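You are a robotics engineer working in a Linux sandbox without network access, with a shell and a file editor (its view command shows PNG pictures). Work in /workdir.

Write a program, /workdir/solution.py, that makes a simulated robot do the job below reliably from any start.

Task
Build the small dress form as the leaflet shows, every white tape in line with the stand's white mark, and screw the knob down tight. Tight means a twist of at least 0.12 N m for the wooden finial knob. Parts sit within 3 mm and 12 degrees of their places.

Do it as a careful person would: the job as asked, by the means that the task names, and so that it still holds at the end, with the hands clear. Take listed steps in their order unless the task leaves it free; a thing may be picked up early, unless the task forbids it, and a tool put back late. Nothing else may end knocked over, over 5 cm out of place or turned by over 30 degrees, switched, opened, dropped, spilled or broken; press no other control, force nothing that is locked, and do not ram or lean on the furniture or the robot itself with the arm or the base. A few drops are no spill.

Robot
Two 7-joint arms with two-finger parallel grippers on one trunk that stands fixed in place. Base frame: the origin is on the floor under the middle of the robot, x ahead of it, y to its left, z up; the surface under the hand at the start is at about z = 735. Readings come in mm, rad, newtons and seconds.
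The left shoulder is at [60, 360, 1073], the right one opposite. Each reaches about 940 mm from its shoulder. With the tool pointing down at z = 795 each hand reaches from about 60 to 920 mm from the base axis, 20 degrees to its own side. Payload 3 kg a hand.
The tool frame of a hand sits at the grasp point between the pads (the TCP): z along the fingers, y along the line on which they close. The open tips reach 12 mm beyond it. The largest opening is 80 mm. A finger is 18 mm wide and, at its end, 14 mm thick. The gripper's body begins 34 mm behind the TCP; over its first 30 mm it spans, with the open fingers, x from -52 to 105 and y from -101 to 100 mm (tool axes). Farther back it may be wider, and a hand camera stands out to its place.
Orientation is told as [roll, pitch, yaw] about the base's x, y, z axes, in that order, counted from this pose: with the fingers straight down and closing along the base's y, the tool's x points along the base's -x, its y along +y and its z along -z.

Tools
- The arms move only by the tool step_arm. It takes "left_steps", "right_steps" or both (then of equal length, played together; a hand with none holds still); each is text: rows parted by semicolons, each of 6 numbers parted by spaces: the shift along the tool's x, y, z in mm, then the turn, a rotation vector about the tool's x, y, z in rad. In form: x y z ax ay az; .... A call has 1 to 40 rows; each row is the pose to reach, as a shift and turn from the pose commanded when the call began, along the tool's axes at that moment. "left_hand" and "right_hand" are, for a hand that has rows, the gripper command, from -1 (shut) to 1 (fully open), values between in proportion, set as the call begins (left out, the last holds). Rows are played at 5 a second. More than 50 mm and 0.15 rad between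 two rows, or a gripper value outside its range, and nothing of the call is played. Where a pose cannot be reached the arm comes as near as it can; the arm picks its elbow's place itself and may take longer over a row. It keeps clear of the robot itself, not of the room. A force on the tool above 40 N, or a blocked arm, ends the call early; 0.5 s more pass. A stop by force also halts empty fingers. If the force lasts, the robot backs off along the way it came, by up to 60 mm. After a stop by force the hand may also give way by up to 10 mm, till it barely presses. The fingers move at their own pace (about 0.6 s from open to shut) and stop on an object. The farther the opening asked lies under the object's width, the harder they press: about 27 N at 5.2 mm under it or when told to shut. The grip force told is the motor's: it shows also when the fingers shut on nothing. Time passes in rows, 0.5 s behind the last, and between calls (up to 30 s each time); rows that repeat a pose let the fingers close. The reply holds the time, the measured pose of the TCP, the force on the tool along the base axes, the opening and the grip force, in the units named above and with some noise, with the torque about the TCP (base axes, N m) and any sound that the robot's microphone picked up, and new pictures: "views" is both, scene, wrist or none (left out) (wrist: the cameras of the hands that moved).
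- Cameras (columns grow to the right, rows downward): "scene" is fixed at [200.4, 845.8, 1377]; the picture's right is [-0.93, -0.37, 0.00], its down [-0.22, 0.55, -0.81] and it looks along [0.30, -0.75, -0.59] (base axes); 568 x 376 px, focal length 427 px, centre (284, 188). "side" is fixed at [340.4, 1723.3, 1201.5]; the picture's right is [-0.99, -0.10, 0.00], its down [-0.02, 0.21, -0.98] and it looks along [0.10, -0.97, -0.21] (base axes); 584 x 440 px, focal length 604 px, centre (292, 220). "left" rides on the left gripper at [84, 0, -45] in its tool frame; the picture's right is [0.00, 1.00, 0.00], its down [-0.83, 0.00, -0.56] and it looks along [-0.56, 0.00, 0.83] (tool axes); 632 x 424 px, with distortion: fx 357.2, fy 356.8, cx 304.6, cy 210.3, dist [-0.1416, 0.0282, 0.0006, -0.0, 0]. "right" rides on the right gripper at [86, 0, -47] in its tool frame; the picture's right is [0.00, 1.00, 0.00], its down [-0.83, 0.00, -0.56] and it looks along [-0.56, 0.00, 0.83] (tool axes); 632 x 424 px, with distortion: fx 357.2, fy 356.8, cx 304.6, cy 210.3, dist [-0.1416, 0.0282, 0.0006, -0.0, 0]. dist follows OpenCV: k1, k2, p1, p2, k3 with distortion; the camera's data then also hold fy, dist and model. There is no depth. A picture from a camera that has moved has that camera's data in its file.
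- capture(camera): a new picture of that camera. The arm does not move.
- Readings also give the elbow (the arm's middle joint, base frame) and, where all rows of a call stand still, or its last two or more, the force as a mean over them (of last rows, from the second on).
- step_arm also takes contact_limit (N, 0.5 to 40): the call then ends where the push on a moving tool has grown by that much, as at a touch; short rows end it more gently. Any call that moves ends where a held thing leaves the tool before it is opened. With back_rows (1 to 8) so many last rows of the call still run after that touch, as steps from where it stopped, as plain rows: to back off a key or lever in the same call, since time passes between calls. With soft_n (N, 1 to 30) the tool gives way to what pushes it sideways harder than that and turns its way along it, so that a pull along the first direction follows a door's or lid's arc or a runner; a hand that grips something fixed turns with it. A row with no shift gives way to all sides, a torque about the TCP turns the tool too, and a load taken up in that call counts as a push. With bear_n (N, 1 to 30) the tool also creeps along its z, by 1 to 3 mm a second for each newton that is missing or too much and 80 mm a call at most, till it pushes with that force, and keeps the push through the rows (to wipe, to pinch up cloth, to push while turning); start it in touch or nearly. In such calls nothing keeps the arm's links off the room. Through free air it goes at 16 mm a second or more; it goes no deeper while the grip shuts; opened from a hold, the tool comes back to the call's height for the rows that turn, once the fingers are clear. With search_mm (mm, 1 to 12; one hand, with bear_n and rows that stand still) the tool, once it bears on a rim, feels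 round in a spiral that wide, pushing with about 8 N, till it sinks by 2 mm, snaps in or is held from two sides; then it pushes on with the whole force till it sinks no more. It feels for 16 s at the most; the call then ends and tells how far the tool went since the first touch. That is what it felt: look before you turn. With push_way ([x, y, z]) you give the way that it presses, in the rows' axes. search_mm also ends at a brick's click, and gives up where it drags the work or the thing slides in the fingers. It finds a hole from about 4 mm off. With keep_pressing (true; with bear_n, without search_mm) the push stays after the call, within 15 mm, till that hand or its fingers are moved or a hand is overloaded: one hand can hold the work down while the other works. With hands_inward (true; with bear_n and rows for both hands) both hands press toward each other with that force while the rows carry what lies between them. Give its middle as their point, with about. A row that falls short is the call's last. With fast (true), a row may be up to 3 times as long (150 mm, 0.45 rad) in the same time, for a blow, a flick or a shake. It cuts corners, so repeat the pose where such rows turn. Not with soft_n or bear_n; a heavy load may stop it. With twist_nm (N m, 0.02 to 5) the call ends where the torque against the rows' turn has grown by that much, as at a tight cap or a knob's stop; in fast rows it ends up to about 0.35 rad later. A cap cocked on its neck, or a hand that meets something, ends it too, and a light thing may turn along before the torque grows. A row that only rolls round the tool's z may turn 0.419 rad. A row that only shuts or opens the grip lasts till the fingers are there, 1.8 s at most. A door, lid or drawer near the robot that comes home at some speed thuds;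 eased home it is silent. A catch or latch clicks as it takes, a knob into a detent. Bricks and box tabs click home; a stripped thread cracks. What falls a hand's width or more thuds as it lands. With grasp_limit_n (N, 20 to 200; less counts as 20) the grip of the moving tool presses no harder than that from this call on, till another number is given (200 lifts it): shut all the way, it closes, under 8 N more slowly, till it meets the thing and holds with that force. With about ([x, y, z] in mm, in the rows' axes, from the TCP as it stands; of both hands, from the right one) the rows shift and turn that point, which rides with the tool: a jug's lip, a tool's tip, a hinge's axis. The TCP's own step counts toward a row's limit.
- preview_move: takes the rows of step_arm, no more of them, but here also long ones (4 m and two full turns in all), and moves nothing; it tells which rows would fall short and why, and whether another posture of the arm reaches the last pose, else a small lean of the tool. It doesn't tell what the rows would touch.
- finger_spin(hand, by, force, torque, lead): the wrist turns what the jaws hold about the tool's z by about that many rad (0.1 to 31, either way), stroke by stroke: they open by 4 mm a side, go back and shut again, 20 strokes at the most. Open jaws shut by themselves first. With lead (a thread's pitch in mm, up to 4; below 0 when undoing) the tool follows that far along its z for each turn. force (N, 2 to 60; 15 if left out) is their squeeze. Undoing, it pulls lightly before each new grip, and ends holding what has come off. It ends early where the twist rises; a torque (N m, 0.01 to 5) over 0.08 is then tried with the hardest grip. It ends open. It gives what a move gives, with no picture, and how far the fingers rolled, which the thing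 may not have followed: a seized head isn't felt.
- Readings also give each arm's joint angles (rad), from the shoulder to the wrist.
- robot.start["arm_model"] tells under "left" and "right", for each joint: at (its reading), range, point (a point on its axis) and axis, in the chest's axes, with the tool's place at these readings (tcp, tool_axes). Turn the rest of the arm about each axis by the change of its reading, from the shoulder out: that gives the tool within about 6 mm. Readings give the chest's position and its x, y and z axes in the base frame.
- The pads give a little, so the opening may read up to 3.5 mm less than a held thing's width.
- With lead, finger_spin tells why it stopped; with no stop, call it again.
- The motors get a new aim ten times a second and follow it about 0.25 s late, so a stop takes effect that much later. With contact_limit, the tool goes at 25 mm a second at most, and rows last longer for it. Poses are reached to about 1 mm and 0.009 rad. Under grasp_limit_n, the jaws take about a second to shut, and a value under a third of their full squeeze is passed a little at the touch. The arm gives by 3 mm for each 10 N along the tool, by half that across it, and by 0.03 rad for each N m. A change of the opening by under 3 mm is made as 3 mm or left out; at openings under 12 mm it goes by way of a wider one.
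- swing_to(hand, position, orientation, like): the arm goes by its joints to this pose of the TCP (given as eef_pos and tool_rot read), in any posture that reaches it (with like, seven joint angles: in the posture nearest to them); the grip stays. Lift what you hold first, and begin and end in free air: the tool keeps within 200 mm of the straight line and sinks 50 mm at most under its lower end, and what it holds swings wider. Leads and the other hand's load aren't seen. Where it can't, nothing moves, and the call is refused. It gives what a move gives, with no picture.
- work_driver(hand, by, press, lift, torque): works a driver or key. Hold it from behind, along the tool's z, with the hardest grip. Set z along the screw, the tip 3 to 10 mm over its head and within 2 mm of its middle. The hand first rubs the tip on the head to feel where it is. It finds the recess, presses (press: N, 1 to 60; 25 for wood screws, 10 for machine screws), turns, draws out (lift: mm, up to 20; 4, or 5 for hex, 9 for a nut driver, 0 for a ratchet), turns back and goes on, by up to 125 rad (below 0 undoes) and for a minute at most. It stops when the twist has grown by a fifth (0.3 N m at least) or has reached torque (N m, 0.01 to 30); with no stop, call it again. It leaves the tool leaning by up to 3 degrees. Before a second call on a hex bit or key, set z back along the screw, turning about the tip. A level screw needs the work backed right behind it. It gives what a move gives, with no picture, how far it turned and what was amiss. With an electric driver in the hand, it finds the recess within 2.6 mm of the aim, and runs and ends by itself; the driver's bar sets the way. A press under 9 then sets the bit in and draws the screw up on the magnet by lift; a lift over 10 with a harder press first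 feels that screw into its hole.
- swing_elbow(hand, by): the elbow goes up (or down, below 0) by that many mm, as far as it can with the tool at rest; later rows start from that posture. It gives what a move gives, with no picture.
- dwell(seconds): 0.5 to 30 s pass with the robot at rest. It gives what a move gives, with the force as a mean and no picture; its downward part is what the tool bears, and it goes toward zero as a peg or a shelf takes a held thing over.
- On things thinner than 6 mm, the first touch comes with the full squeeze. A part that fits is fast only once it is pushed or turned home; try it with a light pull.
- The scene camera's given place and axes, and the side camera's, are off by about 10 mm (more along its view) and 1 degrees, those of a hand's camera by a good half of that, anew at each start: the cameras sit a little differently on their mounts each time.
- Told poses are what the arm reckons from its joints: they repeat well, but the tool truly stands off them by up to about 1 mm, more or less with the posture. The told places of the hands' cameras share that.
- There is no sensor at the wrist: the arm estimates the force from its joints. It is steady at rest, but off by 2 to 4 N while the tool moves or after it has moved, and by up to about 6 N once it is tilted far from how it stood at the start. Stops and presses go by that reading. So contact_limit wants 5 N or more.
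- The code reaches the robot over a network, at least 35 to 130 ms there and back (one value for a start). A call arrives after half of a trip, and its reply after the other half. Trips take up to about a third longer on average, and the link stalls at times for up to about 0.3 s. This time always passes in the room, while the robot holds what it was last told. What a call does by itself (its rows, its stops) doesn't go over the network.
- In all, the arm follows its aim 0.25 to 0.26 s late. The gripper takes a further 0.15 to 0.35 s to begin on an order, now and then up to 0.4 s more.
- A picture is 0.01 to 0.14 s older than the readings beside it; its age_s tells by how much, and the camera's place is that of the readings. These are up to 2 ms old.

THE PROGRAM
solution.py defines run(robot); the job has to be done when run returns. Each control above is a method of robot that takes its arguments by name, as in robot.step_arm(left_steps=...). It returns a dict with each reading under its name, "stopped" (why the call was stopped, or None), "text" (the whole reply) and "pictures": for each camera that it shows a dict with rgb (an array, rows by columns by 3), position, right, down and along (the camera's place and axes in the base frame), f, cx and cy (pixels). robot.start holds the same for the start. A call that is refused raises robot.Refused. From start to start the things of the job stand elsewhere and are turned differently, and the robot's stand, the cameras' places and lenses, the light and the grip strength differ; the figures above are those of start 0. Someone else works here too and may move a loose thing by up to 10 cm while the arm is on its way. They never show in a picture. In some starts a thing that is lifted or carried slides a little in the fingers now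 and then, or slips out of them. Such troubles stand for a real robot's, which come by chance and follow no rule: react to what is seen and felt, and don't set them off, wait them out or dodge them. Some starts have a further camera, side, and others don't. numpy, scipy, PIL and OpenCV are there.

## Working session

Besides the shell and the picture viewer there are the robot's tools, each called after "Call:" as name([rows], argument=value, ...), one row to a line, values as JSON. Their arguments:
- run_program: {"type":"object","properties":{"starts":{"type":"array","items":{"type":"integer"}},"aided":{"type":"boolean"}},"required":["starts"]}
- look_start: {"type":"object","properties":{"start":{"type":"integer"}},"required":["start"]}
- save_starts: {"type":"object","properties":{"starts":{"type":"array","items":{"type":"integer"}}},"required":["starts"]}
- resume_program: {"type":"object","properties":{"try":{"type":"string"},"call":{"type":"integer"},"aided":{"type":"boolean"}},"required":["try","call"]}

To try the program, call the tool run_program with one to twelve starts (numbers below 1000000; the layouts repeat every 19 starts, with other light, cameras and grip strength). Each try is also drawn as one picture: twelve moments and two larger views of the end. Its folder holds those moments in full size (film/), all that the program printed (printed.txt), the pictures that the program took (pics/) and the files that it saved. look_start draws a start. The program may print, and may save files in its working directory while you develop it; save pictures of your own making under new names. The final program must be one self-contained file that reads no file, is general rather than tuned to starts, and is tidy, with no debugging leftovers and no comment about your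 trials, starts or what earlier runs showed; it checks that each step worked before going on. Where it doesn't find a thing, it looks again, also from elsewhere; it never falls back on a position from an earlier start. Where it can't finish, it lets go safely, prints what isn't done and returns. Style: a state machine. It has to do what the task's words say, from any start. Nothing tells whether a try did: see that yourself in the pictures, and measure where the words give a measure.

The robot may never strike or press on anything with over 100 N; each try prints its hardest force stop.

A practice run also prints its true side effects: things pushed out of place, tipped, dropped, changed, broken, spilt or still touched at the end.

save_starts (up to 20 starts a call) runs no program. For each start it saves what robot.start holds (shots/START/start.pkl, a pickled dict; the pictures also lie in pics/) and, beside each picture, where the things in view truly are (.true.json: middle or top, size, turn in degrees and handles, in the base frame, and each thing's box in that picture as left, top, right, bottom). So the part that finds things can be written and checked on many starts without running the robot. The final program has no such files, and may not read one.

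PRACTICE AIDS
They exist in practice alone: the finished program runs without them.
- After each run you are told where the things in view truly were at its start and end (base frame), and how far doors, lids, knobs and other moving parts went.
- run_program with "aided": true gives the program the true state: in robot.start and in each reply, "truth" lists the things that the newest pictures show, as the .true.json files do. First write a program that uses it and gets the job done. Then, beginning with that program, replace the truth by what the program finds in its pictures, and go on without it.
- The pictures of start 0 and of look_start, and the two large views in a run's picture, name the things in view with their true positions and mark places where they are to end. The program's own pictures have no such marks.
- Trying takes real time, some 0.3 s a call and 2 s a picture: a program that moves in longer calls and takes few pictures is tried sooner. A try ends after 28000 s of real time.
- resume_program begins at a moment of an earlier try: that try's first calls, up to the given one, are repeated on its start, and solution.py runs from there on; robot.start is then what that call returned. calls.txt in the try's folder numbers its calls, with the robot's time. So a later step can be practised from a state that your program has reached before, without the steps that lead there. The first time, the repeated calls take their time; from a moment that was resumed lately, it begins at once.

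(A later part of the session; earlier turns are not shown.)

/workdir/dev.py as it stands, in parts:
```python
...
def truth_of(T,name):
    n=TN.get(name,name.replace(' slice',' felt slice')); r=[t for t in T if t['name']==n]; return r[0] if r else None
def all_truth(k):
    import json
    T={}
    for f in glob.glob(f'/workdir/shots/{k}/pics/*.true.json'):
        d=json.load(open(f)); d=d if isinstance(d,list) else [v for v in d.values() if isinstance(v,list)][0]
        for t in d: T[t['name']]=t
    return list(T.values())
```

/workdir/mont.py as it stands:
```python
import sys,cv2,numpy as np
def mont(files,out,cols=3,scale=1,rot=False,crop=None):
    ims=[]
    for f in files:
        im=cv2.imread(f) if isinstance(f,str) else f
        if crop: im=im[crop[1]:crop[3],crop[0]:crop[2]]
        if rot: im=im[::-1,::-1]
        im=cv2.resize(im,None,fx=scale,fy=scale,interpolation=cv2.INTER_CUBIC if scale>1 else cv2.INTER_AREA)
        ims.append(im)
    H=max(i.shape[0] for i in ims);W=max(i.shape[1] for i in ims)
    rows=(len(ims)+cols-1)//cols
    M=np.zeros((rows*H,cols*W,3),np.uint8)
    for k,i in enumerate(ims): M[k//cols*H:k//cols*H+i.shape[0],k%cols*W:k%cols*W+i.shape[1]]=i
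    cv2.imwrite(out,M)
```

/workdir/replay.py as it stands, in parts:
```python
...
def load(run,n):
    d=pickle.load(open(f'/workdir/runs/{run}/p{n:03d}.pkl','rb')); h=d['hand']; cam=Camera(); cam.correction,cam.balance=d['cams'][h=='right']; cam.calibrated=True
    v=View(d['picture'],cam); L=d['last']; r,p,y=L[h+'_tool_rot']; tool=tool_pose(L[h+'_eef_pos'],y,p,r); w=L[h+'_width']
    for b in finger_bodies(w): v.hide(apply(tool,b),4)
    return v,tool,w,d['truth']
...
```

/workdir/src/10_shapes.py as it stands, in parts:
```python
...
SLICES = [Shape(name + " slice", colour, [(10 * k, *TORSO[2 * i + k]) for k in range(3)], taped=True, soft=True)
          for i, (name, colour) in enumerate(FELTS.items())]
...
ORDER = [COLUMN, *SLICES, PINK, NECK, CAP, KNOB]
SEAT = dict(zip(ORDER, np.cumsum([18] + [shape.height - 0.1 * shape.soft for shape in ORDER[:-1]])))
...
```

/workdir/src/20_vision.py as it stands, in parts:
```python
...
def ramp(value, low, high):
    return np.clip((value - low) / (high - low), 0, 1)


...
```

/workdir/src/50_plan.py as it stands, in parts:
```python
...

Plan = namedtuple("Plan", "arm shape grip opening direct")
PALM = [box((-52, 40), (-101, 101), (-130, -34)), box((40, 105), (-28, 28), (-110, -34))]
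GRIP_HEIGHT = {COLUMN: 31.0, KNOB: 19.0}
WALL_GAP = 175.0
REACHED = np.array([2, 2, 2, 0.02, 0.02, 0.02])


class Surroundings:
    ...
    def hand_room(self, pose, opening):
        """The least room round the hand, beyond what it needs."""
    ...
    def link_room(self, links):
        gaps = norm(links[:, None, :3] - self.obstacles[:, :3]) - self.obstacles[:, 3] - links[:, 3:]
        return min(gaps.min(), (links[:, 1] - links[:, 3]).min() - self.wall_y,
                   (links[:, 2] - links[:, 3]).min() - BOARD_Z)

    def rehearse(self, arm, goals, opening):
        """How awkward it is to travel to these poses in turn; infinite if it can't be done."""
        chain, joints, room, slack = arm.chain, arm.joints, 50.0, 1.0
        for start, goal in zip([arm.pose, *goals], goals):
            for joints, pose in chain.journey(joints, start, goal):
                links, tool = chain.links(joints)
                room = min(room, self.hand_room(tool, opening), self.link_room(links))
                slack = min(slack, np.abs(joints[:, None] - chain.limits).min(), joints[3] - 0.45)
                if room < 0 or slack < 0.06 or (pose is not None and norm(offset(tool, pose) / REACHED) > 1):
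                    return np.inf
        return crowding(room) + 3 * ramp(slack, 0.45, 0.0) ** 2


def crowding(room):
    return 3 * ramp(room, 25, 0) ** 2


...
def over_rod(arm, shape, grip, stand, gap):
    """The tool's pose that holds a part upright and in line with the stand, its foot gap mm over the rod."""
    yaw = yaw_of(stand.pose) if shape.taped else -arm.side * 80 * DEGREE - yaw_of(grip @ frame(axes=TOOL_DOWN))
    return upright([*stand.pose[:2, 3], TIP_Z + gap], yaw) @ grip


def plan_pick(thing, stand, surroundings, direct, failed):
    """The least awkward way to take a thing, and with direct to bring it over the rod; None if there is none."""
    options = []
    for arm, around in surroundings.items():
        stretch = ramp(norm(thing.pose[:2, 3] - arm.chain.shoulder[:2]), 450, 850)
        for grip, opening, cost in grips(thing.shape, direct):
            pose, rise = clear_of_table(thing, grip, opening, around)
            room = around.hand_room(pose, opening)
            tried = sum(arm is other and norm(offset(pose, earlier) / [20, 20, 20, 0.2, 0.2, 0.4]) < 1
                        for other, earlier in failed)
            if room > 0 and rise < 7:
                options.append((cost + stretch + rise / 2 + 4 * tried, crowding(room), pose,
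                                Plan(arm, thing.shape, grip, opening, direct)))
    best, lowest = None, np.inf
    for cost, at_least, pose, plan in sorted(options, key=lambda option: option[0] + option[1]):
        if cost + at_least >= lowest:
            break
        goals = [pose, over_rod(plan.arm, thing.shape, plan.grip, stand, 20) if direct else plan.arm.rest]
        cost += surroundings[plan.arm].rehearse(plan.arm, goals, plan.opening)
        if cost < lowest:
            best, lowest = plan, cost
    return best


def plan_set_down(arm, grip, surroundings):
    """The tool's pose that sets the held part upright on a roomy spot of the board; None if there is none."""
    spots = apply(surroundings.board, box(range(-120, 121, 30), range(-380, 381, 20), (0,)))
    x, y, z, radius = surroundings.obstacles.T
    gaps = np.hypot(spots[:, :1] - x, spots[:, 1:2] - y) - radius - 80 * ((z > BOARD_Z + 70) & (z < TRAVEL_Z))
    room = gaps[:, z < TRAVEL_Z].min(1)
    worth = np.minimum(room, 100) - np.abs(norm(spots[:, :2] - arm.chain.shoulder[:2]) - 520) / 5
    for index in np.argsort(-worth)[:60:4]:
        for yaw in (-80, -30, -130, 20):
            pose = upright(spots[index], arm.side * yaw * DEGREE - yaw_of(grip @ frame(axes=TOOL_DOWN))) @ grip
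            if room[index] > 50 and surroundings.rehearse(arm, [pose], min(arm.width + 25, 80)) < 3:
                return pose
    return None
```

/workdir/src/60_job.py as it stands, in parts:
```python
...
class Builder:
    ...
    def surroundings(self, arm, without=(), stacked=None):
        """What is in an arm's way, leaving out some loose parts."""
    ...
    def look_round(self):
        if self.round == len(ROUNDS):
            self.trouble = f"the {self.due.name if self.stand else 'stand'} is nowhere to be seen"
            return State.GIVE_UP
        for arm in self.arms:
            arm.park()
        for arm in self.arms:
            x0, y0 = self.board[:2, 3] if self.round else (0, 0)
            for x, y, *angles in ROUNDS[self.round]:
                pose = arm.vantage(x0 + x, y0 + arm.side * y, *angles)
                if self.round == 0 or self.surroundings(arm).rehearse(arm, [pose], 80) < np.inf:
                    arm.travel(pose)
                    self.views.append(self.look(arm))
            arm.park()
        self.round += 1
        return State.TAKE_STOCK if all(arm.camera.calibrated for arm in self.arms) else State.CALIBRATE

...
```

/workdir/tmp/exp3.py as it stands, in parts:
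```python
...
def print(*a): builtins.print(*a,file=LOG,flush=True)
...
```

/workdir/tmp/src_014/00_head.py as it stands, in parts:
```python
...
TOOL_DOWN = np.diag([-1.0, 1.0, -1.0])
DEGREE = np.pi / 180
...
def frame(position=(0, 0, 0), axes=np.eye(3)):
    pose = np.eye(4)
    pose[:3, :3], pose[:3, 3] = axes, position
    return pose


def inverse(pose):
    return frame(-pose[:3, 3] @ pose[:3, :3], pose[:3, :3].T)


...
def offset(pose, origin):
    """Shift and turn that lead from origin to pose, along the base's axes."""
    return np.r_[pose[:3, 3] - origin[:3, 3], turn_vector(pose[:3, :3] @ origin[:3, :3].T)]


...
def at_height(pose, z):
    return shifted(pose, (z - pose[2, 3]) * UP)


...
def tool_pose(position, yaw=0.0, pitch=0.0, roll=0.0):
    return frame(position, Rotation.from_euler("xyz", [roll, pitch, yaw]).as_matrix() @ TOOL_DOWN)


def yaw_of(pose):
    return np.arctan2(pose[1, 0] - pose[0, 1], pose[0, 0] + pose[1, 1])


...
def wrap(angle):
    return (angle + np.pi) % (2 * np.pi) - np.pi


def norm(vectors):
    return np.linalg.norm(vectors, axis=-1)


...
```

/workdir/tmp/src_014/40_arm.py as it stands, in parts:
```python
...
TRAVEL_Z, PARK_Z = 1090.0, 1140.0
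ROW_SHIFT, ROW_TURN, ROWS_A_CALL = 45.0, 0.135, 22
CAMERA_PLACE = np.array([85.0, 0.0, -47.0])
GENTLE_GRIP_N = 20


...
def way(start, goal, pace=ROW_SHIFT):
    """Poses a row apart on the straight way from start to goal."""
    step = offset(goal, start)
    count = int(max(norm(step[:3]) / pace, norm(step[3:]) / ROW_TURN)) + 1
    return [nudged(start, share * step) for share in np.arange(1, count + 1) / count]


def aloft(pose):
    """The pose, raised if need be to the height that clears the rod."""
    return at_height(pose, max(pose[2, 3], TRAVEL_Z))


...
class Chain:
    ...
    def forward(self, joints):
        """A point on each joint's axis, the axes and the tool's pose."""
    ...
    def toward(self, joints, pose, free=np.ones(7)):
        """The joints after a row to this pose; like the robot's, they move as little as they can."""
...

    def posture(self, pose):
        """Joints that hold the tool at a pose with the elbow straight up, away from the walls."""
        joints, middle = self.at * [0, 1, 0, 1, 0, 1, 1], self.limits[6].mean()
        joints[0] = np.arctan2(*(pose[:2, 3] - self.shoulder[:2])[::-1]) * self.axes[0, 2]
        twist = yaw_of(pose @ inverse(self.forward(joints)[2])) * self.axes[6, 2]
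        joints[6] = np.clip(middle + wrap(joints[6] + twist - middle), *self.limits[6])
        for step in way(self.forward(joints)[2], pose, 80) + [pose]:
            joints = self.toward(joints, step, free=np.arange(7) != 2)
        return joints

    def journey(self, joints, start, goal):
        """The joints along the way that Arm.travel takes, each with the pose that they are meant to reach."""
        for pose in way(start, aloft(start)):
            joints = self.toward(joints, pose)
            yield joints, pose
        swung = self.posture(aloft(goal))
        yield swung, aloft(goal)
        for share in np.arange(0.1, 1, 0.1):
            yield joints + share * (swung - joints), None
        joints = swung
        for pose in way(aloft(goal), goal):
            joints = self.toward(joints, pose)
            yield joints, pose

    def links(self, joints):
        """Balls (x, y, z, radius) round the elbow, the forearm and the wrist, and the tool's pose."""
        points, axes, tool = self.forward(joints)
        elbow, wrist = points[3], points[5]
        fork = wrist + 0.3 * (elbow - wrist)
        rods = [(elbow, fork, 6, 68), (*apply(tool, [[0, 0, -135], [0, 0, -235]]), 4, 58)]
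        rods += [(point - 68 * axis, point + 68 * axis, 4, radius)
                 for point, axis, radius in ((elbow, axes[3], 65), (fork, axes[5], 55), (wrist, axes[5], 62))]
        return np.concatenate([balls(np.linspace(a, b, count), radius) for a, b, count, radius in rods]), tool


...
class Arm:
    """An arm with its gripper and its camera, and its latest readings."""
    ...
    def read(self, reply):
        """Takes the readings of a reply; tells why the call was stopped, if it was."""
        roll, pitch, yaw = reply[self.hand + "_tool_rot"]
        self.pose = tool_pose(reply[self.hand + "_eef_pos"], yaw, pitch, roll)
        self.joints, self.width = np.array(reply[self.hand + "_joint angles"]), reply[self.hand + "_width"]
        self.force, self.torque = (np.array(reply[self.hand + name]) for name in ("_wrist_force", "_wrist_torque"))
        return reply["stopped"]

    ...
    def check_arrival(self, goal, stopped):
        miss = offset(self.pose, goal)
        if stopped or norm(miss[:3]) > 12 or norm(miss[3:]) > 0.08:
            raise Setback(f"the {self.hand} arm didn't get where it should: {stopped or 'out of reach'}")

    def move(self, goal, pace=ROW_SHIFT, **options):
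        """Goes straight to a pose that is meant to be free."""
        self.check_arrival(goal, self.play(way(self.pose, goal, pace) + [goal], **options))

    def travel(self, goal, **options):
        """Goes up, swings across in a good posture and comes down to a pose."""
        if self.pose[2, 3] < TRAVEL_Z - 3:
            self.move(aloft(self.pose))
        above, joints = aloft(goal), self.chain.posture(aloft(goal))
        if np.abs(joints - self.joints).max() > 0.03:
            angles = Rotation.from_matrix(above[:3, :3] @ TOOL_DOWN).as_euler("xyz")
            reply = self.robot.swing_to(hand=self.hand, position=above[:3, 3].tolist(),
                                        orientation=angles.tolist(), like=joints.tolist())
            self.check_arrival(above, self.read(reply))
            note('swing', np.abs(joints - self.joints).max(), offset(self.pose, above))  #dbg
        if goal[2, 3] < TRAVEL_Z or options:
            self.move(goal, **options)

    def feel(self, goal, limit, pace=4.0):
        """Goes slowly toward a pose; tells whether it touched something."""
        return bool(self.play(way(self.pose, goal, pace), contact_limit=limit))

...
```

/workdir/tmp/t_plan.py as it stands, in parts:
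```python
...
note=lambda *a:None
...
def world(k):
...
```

View /workdir/start0/pics/000_scene.png

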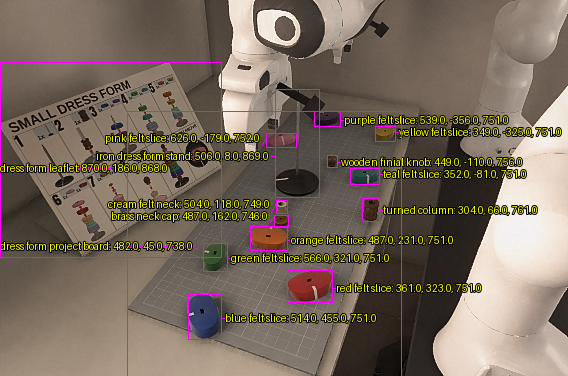

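```bash
cd /workdir; cp -r src tmp/src_020; cat dev.py; python - <<'E'
import sys; sys.path.insert(0,'.')
from dev import *
for k in range(19):
    T=all_truth(k); s=truth_of(T,'stand'); b=truth_of(T,'dress form project board'); l=truth_of(T,'dress form leaflet')
    st=pickle.load(open(f'shots/{k}/start.pkl','rb'))
    print(k,s['centre'][:2],s['yaw'],'board',b['centre'][:2],b['yaw'],'leaf',l and (l['centre'][:2],l['yaw']), np.round(st['chest position']))
print(np.round(st['arm_model']['right']['range'],2).tolist())
E
grep -n -A12 -m3 'twist_nm' runs/019_start0/texts.txt | cut -c1-260 | head -40
```

```text
import pickle,glob,sys
def src(*names):
    g={}
    code=''.join(open(f).read() for f in sorted(glob.glob('/workdir/src/*.py')) if not names or f.split('/')[-1][:2] in names)
    exec(compile(code,'src','exec'),g); return g
import cv2,numpy as np
from mont import mont
def overlay(view,matches,centre,r,size=460,flip=True):
    s=size/2/r; M=np.array([[s,0,size/2-centre[0]*s],[0,s,size/2-centre[1]*s]])
    im=cv2.warpAffine(view.rgb,M,(size,size),flags=cv2.INTER_CUBIC)[...,::-1].copy()
    for m in matches:
        if m is None or m.view is not view: continue
        P=view.project(m.thing.place(m.points))
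        for p,q,w in zip(P,m.pixels,m.weights):
            a=tuple(np.round((M@np.r_[p,1])*16).astype(int)); b=tuple(np.round((M@np.r_[q,1])*16).astype(int))
            cv2.circle(im,a,24,(0,255,0) if w>0.5 else (0,255,255) if w>0.1 else (0,0,255),-1,cv2.LINE_AA,4)
            if w>0.1: cv2.line(im,a,b,(255,0,255),1,cv2.LINE_AA,4)
    return im[::-1,::-1].copy() if flip else im
TN={'column':'turned column','neck':'cream felt neck','neck cap':'brass neck cap','knob':'wooden finial knob','stand':'iron dress form stand'}
def truth_of(T,name):
    n=TN.get(name,name.replace(' slice',' felt slice')); r=[t for t in T if t['name']==n]; return r[0] if r else None
def all_truth(k):
    import json
    T={}
    for f in glob.glob(f'/workdir/shots/{k}/pics/*.true.json'):
        d=json.load(open(f)); d=d if isinstance(d,list) else [v for v in d.values() if isinstance(v,list)][0]
        for t in d: T[t['name']]=t
    return list(T.values())
0 [506.0, 8.0] 112.0 board [482.0, 45.0] -89.0 leaf ([870.0, 186.0], -105.0) [   0.    0. 1073.]
1 [329.0, 39.0] 179.0 board [425.0, 40.0] -90.0 leaf ([794.0, 174.0], -103.0) [   0.   -0. 1073.]
2 [520.0, -60.0] -90.0 board [475.0, -60.0] -90.0 leaf ([828.0, 154.0], -88.0) [  -0.   -0. 1073.]
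3 [472.0, 73.0] -166.0 board [423.0, 1.0] -90.0 leaf ([748.0, 162.0], -93.0) [  -0.   -0. 1073.]
4 [474.0, -13.0] 81.0 board [475.0, -10.0] -90.0 leaf ([830.0, 95.0], -83.0) [   0.    0. 1073.]
5 [471.0, 108.0] 75.0 board [425.0, 22.0] -90.0 leaf ([756.0, 168.0], -89.0) [   0.   -0. 1073.]
6 [573.0, -58.0] -90.0 board [528.0, -58.0] -90.0 leaf ([868.0, 93.0], -83.0) [  -0.    0. 1073.]
7 [613.0, -28.0] -179.0 board [582.0, -101.0] -90.0 leaf None [  -0.   -0. 1073.]
8 [464.0, -77.0] -25.0 board [436.0, -125.0] -90.0 leaf ([785.0, -12.0], -88.0) [  -0.   -0. 1073.]
9 [470.0, 40.0] -90.0 board [425.0, 40.0] -90.0 leaf ([723.0, 137.0], -90.0) [  -0.   -0. 1073.]
10 [578.0, -181.0] 167.0 board [573.0, -315.0] -90.0 leaf None [  -0.    0. 1073.]
11 [503.0, -22.0] 114.0 board [480.0, -33.0] -91.0 leaf ([844.0, 204.0], -82.0) [  -0.   -0. 1073.]
12 [484.0, 86.0] -178.0 board [477.0, 52.0] -90.0 leaf ([853.0, 202.0], -74.0) [   0.   -0. 1073.]
13 [504.0, -40.0] -141.0 board [475.0, -60.0] -90.0 leaf ([793.0, 136.0], -84.0) [   0.    0. 1073.]
14 [572.0, -145.0] 93.0 board [525.0, -10.0] -90.0 leaf ([844.0, 113.0], -88.0) [   0.   -0. 1073.]
15 [469.0, -36.0] -75.0 board [482.0, -22.0] -89.0 leaf ([837.0, 187.0], -85.0) [   0.    0. 1073.]
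16 [524.0, -34.0] 171.0 board [475.0, -10.0] -90.0 leaf None [   0.   -0. 1073.]
17 [401.0, 207.0] -178.0 board [529.0, -31.0] -90.0 leaf None [  -0.   -0. 1073.]
18 [570.0, -60.0] -90.0 board [525.0, -60.0] -90.0 leaf ([864.0, 89.0], -83.0) [  -0.   -0. 1073.]
[[-2.86, 2.86], [-1.73, 1.73], [-2.86, 2.86], [0.1, 3.04], [-2.86, 2.86], [-0.58, 3.12], [-3.65, 2.08]]
132:325 step_arm {'right_steps': '6 rows, last  0.00000 0.00000 0.00000 -0.00105 -0.00105 0.52360', 'twist_nm': 0.45} 
133- time: 707.3
134-left_eef_pos: [500.4, 22.4, 868.6]
135-left_tool_rot: [0.962, 1.567, 2.897]
136-left_wrist_force: [1.5, 1.6, 3.9]
137-left_wrist_torque: [0.1, 0.09, 0.18]
138-left_width: 30.4
139-left_gripper_force: 24.5
140-left_joint angles: [-0.738, 1.031, 1.063, 2.349, 2.002, 0.744, -0.246]
141-left_elbow: [324.1, 503.0, 1200.9]
142-right_eef_pos: [504.8, 6.1, 1006.1]
143-right_tool_rot: [0.005, 0.002, 1.129]
144-right_wrist_force: [-2.4, 0.0, 1.7]
--
155:327 step_arm {'right_steps': '6 rows, last  0.00000 0.00000 0.00000 -0.00105 -0.00262 0.52359', 'twist_nm': 0.45} 
156- time: 709.6
157-left_eef_pos: [500.5, 22.4, 868.7]
158-left_tool_rot: [1.068, 1.565, 3.004]
159-left_wrist_force: [2.2, 1.0, 3.9]
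160-left_wrist_torque: [0.15, 0.11, 0.18]
161-left_width: 30.4
162-left_gripper_force: 24.4
163-left_joint angles: [-0.738, 1.031, 1.063, 2.349, 2.002, 0.744, -0.244]
164-left_elbow: [324.1, 503.0, 1200.9]
165-right_eef_pos: [504.3, 6.4, 1006.0]
166-right_tool_rot: [0.004, 0.002, 0.606]
167-right_wrist_force: [-2.1, -0.4, 0.4]
--
178:329 step_arm {'right_steps': '6 rows, last  0.00000 0.00000 0.00000 -0.00105 -0.00209 0.52359', 'twist_nm': 0.45} 
179- time: 711.4
180-left_eef_pos: [500.6, 22.1, 868.7]
181-left_tool_rot: [0.916, 1.566, 2.853]
182-left_wrist_force: [2.2, 0.8, 4.1]
183-left_wrist_torque: [0.16, 0.11, 0.14]
184-left_width: 30.4
185-left_gripper_force: 24.6
186-left_joint angles: [-0.738, 1.031, 1.063, 2.347, 2.004, 0.744, -0.244]
187-left_elbow: [324.1, 503.0, 1200.9]
188-right_eef_pos: [504.4, 6.3, 1006.0]
189-right_tool_rot: [0.002, 0.0, 0.087]
```

```bash
cd /workdir; python - <<'E'
import re
p='src/40_arm.py'; s=open(p).read()
old=s[s.index('    def journey(self, joints, start, goal):'):s.index('    def links(self, joints):')]
new='''    def postures(self, pose):
        """Several different sets of joints that hold the tool at a pose, well within their limits."""
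        found, middle, draw = [], self.limits.mean(1), np.random.default_rng(0)
        for _ in range(24):
            joints = 0.3 * middle + 0.7 * draw.uniform(*self.limits.T)
            for step in way(self.forward(joints)[2], pose, 120)[::-2][::-1] + [pose] * 2:
                joints = self.toward(joints + 0.04 * (middle - joints), step)
            if (norm(offset(self.forward(joints)[2], pose) / REACHED) < 1
                    and all(np.abs(joints - other).max() > 0.25 for other in found)):
                found.append(joints)
        return found

    def journey(self, joints, start, goals, swung=None):
        """The joints, each with the pose that they are meant to reach, on the way from start through the goals.

        The way leads straight up, by a swing to over the first goal, and straight from there on.
        """
        for pose in way(start, aloft(start)):
            joints = self.toward(joints, pose)
            yield joints, pose
        start = aloft(goals[0])
        swung = self.posture(start) if swung is None else swung
        for share in np.arange(0.1, 1, 0.1):
            yield joints + share * (swung - joints), None
        joints = swung
        yield joints, start
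        for last, goal in zip([start, *goals], goals):
            for pose in way(last, goal):
                joints = self.toward(joints, pose)
                yield joints, pose

'''
s=s.replace(old,new)
s=s.replace("GENTLE_GRIP_N = 20\n","REACHED = np.array([2, 2, 2, 0.02, 0.02, 0.02])\nGENTLE_GRIP_N, FULL_GRIP_N = 20, 200\n")
old=s[s.index('    def travel(self, goal, **options):'):s.index('    def feel(self')]
new='''    def travel(self, goal, joints=None, **options):
        """Goes up, swings across into a good posture or the given one, and comes down to a pose."""
        if self.pose[2, 3] < TRAVEL_Z - 3:
            self.move(aloft(self.pose))
        above = aloft(goal)
        joints = self.chain.posture(above) if joints is None else joints
        if np.abs(joints - self.joints).max() > 0.03:
            angles = Rotation.from_matrix(above[:3, :3] @ TOOL_DOWN).as_euler("xyz")
            reply = self.robot.swing_to(hand=self.hand, position=above[:3, 3].tolist(),
                                        orientation=angles.tolist(), like=joints.tolist())
            self.check_arrival(above, self.read(reply))
            note('swing', np.abs(joints - self.joints).max(), offset(self.pose, above))  #dbg
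        if goal[2, 3] < TRAVEL_Z or options:
            self.move(goal, **options)

'''
s=s.replace(old,new)
open(p,'w').write(s)

p='src/50_plan.py'; s=open(p).read()
s=s.replace("REACHED = np.array([2, 2, 2, 0.02, 0.02, 0.02])\n","WAIST_Z = SEAT[SLICES[3]] + 10\n")
s=s.replace('Plan = namedtuple("Plan", "arm shape grip opening direct")\n','Plan = namedtuple("Plan", "arm shape grip opening direct")\nHold = namedtuple("Hold", "arm grip joints")\n')
old=s[s.index('    def rehearse(self, arm, goals, opening):'):s.index('def crowding(room):')]
new='''    def rehearse(self, arm, trips, opening, swung=None):
        """How awkward it is to make these trips, each a list of poses, in turn; infinite if it can't be done."""
        chain, start, joints, room, slack = arm.chain, arm.pose, arm.joints, 50.0, 1.0
        for goals in trips:
            for joints, pose in chain.journey(joints, start, goals, swung):
                links, tool = chain.links(joints)
                room = min(room, self.hand_room(tool, opening), self.link_room(links))
                slack = min(slack, np.abs(joints[:, None] - chain.limits).min(), joints[3] - 0.45)
                if room < 0 or slack < 0.06 or (pose is not None and norm(offset(tool, pose) / REACHED) > 1):
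                    return np.inf
            start = goals[-1]
        return crowding(room) + 3 * ramp(slack, 0.45, 0.0) ** 2


'''
s=s.replace(old,new)
s=s.replace('''        goals = [pose, over_rod(plan.arm, thing.shape, plan.grip, stand, 20) if direct else plan.arm.rest]
        cost += surroundings[plan.arm].rehearse(plan.arm, goals, plan.opening)
''','''        then = over_rod(plan.arm, thing.shape, plan.grip, stand, 20) if direct else plan.arm.rest
        cost += surroundings[plan.arm].rehearse(plan.arm, [[pose], [then]], plan.opening)
''')
s=s.replace("surroundings.rehearse(arm, [pose], min(arm.width + 25, 80))","surroundings.rehearse(arm, [[pose]], min(arm.width + 25, 80))")
s=s.rstrip('\n')+'''


def backed(pose, distance):
    return pose @ frame((0, 0, -distance))


def plan_hold(stand, surroundings, failed):
    """The least awkward way to hold the form by its waist from the side; None if there is none."""
    best, lowest = None, np.inf
    for (arm, around), spin, skew in itertools.product(surroundings.items(), range(0, 360, 90), (0, 15, -15)):
        lengthwise = spin % 180 == 0
        grip = backed(tool_pose((0, 0, WAIST_Z), (spin + skew) * DEGREE, 89 * DEGREE), 16 if lengthwise else 4)
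        pose = stand.pose @ grip
        at_least = (not lengthwise) + abs(skew) / 5 + 2 * (abs(wrap(yaw_of(pose) - arm.side * np.pi / 2)) > 100 * DEGREE)
        at_least += 4 * sum(arm is other and np.allclose(grip, earlier) for other, earlier in failed)
        if at_least >= lowest:
            continue
        for joints in arm.chain.postures(aloft(backed(pose, BESIDE))):
            cost = at_least + np.abs(joints - arm.joints).max() / 2
            if cost < lowest:
                cost += around.rehearse(arm, [[backed(pose, BESIDE), backed(pose, 20)]], 80, joints)
                if cost < lowest:
                    best, lowest = Hold(arm, grip, joints), cost
    return best


'''
s=s.replace("WALL_GAP = 175.0\n","WALL_GAP, BESIDE = 175.0, 90.0\n")
open(p,'w').write(s)
p='src/60_job.py'; s=open(p).read()
s=s.replace("rehearse(arm, [pose], 80)","rehearse(arm, [[pose]], 80)")
open(p,'w').write(s)
E
cat > tmp/t_hold.py <<'E'
import sys,time; sys.path.insert(0,'.'); sys.path.insert(0,'tmp')
from t_plan import *
for k in map(int,sys.argv[1:]):
    b=world(k); t0=time.time(); b.stacked=ORDER[:]; b.loose={}
    h=plan_hold(b.stand,{a:b.surroundings(a) for a in b.arms},[])
    if not h: print(k,'NONE'); continue
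    P=b.stand.pose@h.grip; around=b.surroundings(h.arm)
    J=list(h.arm.chain.journey(h.arm.joints,h.arm.pose,[backed(P,BESIDE),backed(P,20)],h.joints))
    print(k,round(time.time()-t0),'s',h.arm.hand,'head %.0f'%(np.degrees(np.arctan2(P[1,2],P[0,2]))),'rel %.0f'%np.degrees(np.arctan2(h.grip[1,2],h.grip[0,2])),h.joints.round(2),J[-1][0].round(2),'cost %.1f'%around.rehearse(h.arm,[[backed(P,BESIDE),backed(P,20)]],80,h.joints), 'minz %.0f'%min(h.arm.chain.forward(j)[2][2,3] for j,p in J if p is None))
E
python tmp/t_hold.py 0 1 2 3 4 5 6 7 8 9 & python tmp/t_hold.py 10 11 12 13 14 15 16 17 18; wait
```

```text
10 1 s left head -13 rel 180 [-0.84 -0.91  1.64  2.07 -1.76  0.35 -0.37] [-1.24 -1.28  2.03  1.78 -1.75  0.48 -0.04] cost 0.7 minz 1181
11 1 s right head 114 rel -0 [ 0.29  0.31 -0.27  2.    1.36  1.89  0.79] [ 0.36  0.72 -0.17  1.96  1.44  1.74  0.44] cost 0.7 minz 1088
12 1 s right head 2 rel 180 [-0.34 -0.64  1.47  2.42 -1.5   0.78 -0.67] [-0.98 -1.07  2.09  2.18 -1.53  0.68 -0.18] cost 0.7 minz 1130
13 2 s left head 39 rel 180 [ 1.15  0.46  0.16  1.77 -1.35  1.92 -0.86] [ 1.08  0.83  0.1   1.75 -1.39  1.75 -0.54] cost 0.7 minz 1092
14 1 s left head -87 rel 180 [-0.53  0.38  1.05  2.12  1.73  0.96  0.69] [-0.17  0.99  0.81  1.85  1.69  0.82  0.3 ] cost 0.7 minz 1045
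15 2 s right head 105 rel 180 [-1.84 -0.35  1.77  2.29  1.56  2.02  0.71] [-2.14 -0.84  2.31  2.22  1.85  2.08  0.38] cost 0.7 minz 1059
16 1 s right head -9 rel 180 [-0.26 -0.6   1.29  2.56 -1.51  0.85 -0.66] [-1.11 -0.95  2.12  2.33 -1.59  0.77 -0.12] cost 0.7 minz 1118
17 1 s left head -178 rel -0 [ 0.18  0.74 -0.03  1.23  0.46  2.68  0.4 ] [ 0.23  0.88 -0.01  1.61  0.31  2.19  0.18] cost 0.7 minz 1090
18 2 s right head 90 rel 180 [ 0.25  0.14 -0.28  2.24  1.56  1.61  0.77] [ 0.29  0.65 -0.17  2.11  1.74  1.59  0.4 ] cost 0.7 minz 1087
0 1 s left head -68 rel 180 [ 1.5  -0.76 -1.13  2.67  1.97  0.55  0.3 ] [ 2.43 -0.88 -2.14  2.42  2.04  0.86 -0.2 ] cost 0.8 minz 1133
1 1 s right head -1 rel 180 [ 0.74 -0.25  0.93  2.58 -1.36  1.47 -0.73] [ 0.75  0.64  0.73  2.45 -1.84  1.91 -0.27] cost 0.7 minz 1086
2 2 s right head 90 rel 180 [-1.39  0.    1.36  2.41  1.54  1.57  0.73] [-0.82  0.93  0.97  2.27  1.25  0.89  0.37] cost 0.7 minz 1031
3 2 s right head 14 rel 180 [-0.12 -0.62  1.22  2.58 -1.9   0.66 -0.41] [-1.05 -0.88  2.18  2.32 -1.99  0.85  0.1 ] cost 0.7 minz 1129
4 1 s left head -99 rel 180 [ 0.33  0.02 -0.19  2.38  1.55  1.57  0.74] [ 0.39  0.58 -0.09  2.24  1.73  1.55  0.33] cost 0.7 minz 1080
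5 1 s right head 75 rel -0 [ 0.46 -0.2   0.1   2.61  2.24  1.06  0.57] [0.49 0.52 0.12 2.35 2.4  1.31 0.14] cost 0.7 minz 1101
6 2 s right head 90 rel 180 [ 0.25  0.14 -0.28  2.23  1.57  1.61  0.77] [ 0.29  0.66 -0.17  2.09  1.74  1.59  0.41] cost 0.7 minz 1088
7 1 s left head 1 rel 180 [ 1.47  0.04 -0.52  2.35 -2.01  1.15 -0.66] [ 1.32  0.71 -0.47  2.08 -2.06  1.09 -0.2 ] cost 0.7 minz 1091
8 1 s left head -25 rel -0 [ 0.98 -0.31  0.11  2.71 -2.33  0.97 -0.49] [ 0.95  0.47  0.08  2.47 -2.54  1.4  -0.15] cost 1.0 minz 1104
9 2 s right head 90 rel 180 [ 1.21 -0.18 -0.94  2.52  1.68  1.27  0.69] [ 1.12  0.68 -0.71  2.36  2.2   1.79  0.42] cost 0.7 minz 1095
```

```bash
cd /workdir; python - <<'E'
p='src/40_arm.py'; s=open(p).read()
old=s[s.index('    def posture(self, pose):'):s.index('    def links(self, joints):')]
new='''    def posture(self, pose):
        """Joints that hold the tool at a pose, pointing down or inward, with the elbow straight up."""
        joints, middle = self.at * [0, 1, 0, 1, 0, 1, 1], self.limits[6].mean()
        joints[0] = np.arctan2(*(pose[:2, 3] - self.shoulder[:2])[::-1]) * self.axes[0, 2]
        if pose[2, 2] < -0.2:
            twist = yaw_of(pose @ inverse(self.forward(joints)[2])) * self.axes[6, 2]
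            joints[6] = np.clip(middle + wrap(joints[6] + twist - middle), *self.limits[6])
        else:
            joints[4:] = WRIST_INWARD
        for step in way(self.forward(joints)[2], pose, 80) + [pose]:
            joints = self.toward(joints, step, free=np.arange(7) != 2)
        return joints

    def journey(self, joints, start, goals):
        """The joints, each with the pose that they are meant to reach, on the way from start through the goals.

        Like Arm.travel, the way leads straight up and by a swing to over the first goal; then it goes straight.
        """
        for pose in way(start, aloft(start)):
            joints = self.toward(joints, pose)
            yield joints, pose
        start = aloft(goals[0])
        swung = self.posture(start)
        yield swung, start
        for share in np.arange(0.1, 1, 0.1):
            yield joints + share * (swung - joints), None
        joints = swung
        for last, goal in zip([start, *goals], goals):
            for pose in way(last, goal):
                joints = self.toward(joints, pose)
                yield joints, pose

'''
s=s.replace(old,new)
s=s.replace("CAMERA_PLACE = np.array([85.0, 0.0, -47.0])\n","CAMERA_PLACE = np.array([85.0, 0.0, -47.0])\nWRIST_INWARD = (1.57, 1.57, 0.75)\n")
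s=s.replace('''    def travel(self, goal, joints=None, **options):
        """Goes up, swings across into a good posture or the given one, and comes down to a pose."""''','''    def travel(self, goal, **options):
        """Goes up, swings across in a good posture and comes down to a pose."""''')
s=s.replace('''        above = aloft(goal)
        joints = self.chain.posture(above) if joints is None else joints
''','''        above, joints = aloft(goal), self.chain.posture(aloft(goal))
''')
open(p,'w').write(s)
p='src/50_plan.py'; s=open(p).read()
s=s.replace("def rehearse(self, arm, trips, opening, swung=None):","def rehearse(self, arm, trips, opening):").replace("chain.journey(joints, start, goals, swung)","chain.journey(joints, start, goals)")
s=s.replace('Hold = namedtuple("Hold", "arm grip joints")','Hold = namedtuple("Hold", "arm grip")')
s=s[:s.index('def backed(pose, distance):')]+'''def way_to_waist(pose, short=0):
    """The poses by which a hand comes to the form's waist: high up, beside the form, and round the waist."""
    beside = pose @ frame((0, 0, -90))
    return [at_height(beside, PARK_Z), beside, pose @ frame((0, 0, -short))]


def plan_hold(stand, surroundings, failed):
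    """The least awkward way to hold the form by its waist from the side; None if there is none."""
    best, lowest = None, np.inf
    for (arm, around), spin, skew in itertools.product(surroundings.items(), range(0, 360, 90), (0, 15, -15)):
        lengthwise = spin % 180 == 0
        grip = tool_pose((0, 0, WAIST_Z), (spin + skew) * DEGREE, 89 * DEGREE) @ frame((0, 0, -16 if lengthwise else -4))
        pose = stand.pose @ grip
        inward = -arm.side * pose[1, 2]
        if inward > 0.3:
            tried = sum(arm is other and norm(offset(pose, earlier)[3:]) < 0.1 for other, earlier in failed)
            cost = 2 * (1 - inward) + (not lengthwise) + abs(skew) / 5 + 4 * tried
            cost += around.rehearse(arm, [way_to_waist(pose, 20)], 80)
            if cost < lowest:
                best, lowest = Hold(arm, grip), cost
    return best


'''
s=s.replace("WALL_GAP, BESIDE = 175.0, 90.0\n","WALL_GAP = 175.0\n")
open(p,'w').write(s)
E
cat > tmp/t_hold.py <<'E'
import sys,time; sys.path.insert(0,'.'); sys.path.insert(0,'tmp')
from t_plan import *
def one(b,k):
    t0=time.time(); b.stacked=ORDER[:]; b.loose={}
    h=plan_hold(b.stand,{a:b.surroundings(a) for a in b.arms},[])
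    if not h: print(k,'NONE',b.stand.pose[:2,3].round(),round(np.degrees(yaw_of(b.stand.pose)))); return
    P=b.stand.pose@h.grip; around=b.surroundings(h.arm); W=way_to_waist(P,20)
    J=list(h.arm.chain.journey(h.arm.joints,h.arm.pose,W)); S=np.array([h.arm.chain.forward(j)[2][:3,3] for j,p in J if p is None])
    a,c=h.arm.pose[:3,3],W[0][:3,3]; u=(c-a)/norm(c-a); dev=norm(S-a-np.clip((S-a)@u,0,norm(c-a))[:,None]*u).max()
    print(k,b.stand.pose[:2,3].round(),h.arm.hand,'head %.0f'%(np.degrees(np.arctan2(P[1,2],P[0,2]))),'rel %.0f'%np.degrees(np.arctan2(h.grip[1,2],h.grip[0,2])),h.arm.chain.posture(W[0]).round(2),J[-1][0].round(2),'cost %.1f'%around.rehearse(h.arm,[W],80), 'minz %.0f dev %.0f'%(S[:,2].min(),dev))
if __name__=='__main__':
  for k in map(int,sys.argv[1:]): one(world(k),k)
E
python tmp/t_hold.py 0 1 2 3 4 5 6 7 8 9 > tmp/o1 & python tmp/t_hold.py 10 11 12 13 14 15 16 17 18 > tmp/o2; wait; cat tmp/o1 tmp/o2
```

```text
0 [506.   8.] right head 112 rel -0 [0.11 0.21 0.   2.01 1.39 1.78 0.9 ] [0.2  0.72 0.06 1.96 1.42 1.58 0.47] cost 0.7 minz 1109 dev 34
1 [329.  39.] right head 104 rel -75 [ 0.32 -0.41  0.    2.7   1.61  1.5   0.84] [0.41 0.44 0.09 2.53 1.81 1.47 0.16] cost 2.0 minz 1097 dev 44
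2 [520. -60.] right head 90 rel 180 [-0.03 -0.09  0.    2.39  1.54  1.58  0.84] [0.05 0.57 0.08 2.26 1.67 1.47 0.31] cost 0.7 minz 1100 dev 46
3 [472.  73.] right head 104 rel -90 [0.29 0.03 0.   2.25 1.59 1.52 0.87] [0.37 0.64 0.07 2.1  1.71 1.45 0.39] cost 1.5 minz 1106 dev 35
4 [474. -13.] left head -99 rel 180 [ 0.14 -0.07  0.    2.37  1.54  1.57  0.85] [0.22 0.58 0.08 2.24 1.67 1.47 0.32] cost 0.7 minz 1100 dev 40
5 [471. 108.] left head -105 rel 180 [-0.15  0.02  0.    2.25  1.28  1.87  0.82] [-0.05  0.58  0.08  2.23  1.32  1.59  0.33] cost 0.7 minz 1094 dev 49
6 [573. -58.] right head 90 rel 180 [-0.02  0.05  0.    2.22  1.54  1.58  0.87] [0.06 0.65 0.07 2.09 1.65 1.47 0.4 ] cost 0.7 minz 1106 dev 41
7 [613. -28.] left head -89 rel 90 [0.18 0.17 0.   2.07 1.68 1.4  0.9 ] [0.25 0.75 0.06 1.89 1.82 1.37 0.47] cost 1.5 minz 1116 dev 24
8 [464. -77.] left head -115 rel -90 [0.28 0.17 0.   2.07 1.46 1.68 0.9 ] [0.37 0.71 0.06 1.98 1.53 1.53 0.46] cost 1.5 minz 1107 dev 40
9 [470.  40.] left head -90 rel -0 [ 0.02 -0.24  0.    2.55  1.57  1.54  0.83] [0.11 0.5  0.09 2.4  1.74 1.47 0.24] cost 0.7 minz 1097 dev 44
10 [ 578. -181.] left head -103 rel 90 [0.42 0.39 0.   1.75 1.66 1.4  0.99] [0.49 0.93 0.05 1.56 1.77 1.35 0.63] cost 1.5 minz 1128 dev 47
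11 [503. -22.] right head 114 rel -0 [0.05 0.23 0.   1.99 1.33 1.85 0.89] [0.15 0.71 0.06 1.96 1.34 1.63 0.46] cost 0.7 minz 1107 dev 34
12 [484.  86.] right head 92 rel -90 [ 0.37 -0.09  0.    2.38  1.78  1.31  0.82] [0.43 0.6  0.06 2.18 1.98 1.37 0.31] cost 1.5 minz 1112 dev 28
13 [504. -40.] right head 129 rel -90 [0.07 0.44 0.   1.68 1.21 2.07 0.93] [0.18 0.83 0.02 1.74 1.14 1.8  0.52] cost 1.5 minz 1116 dev 24
14 [ 572. -145.] left head -87 rel 180 [0.43 0.12 0.   2.12 1.87 1.19 0.84] [0.48 0.75 0.05 1.89 2.06 1.27 0.43] cost 0.7 minz 1124 dev 33
15 [469. -36.] right head 105 rel 180 [ 0.01 -0.01  0.    2.29  1.39  1.75  0.84] [0.11 0.59 0.08 2.21 1.47 1.54 0.34] cost 0.7 minz 1098 dev 44
16 [524. -34.] right head 81 rel -90 [ 0.11 -0.21  0.    2.51  1.74  1.36  0.82] [0.18 0.53 0.07 2.32 1.94 1.41 0.25] cost 1.5 minz 1106 dev 36
17 [401. 207.] right head 92 rel -90 [ 0.74 -0.1   0.    2.38  2.06  1.05  0.74] [0.77 0.61 0.03 2.15 2.29 1.28 0.27] cost 1.5 minz 1124 dev 57
18 [570. -60.] right head 90 rel 180 [-0.03  0.04  0.    2.23  1.54  1.58  0.87] [0.05 0.64 0.07 2.1  1.65 1.47 0.39] cost 0.7 minz 1105 dev 42
```

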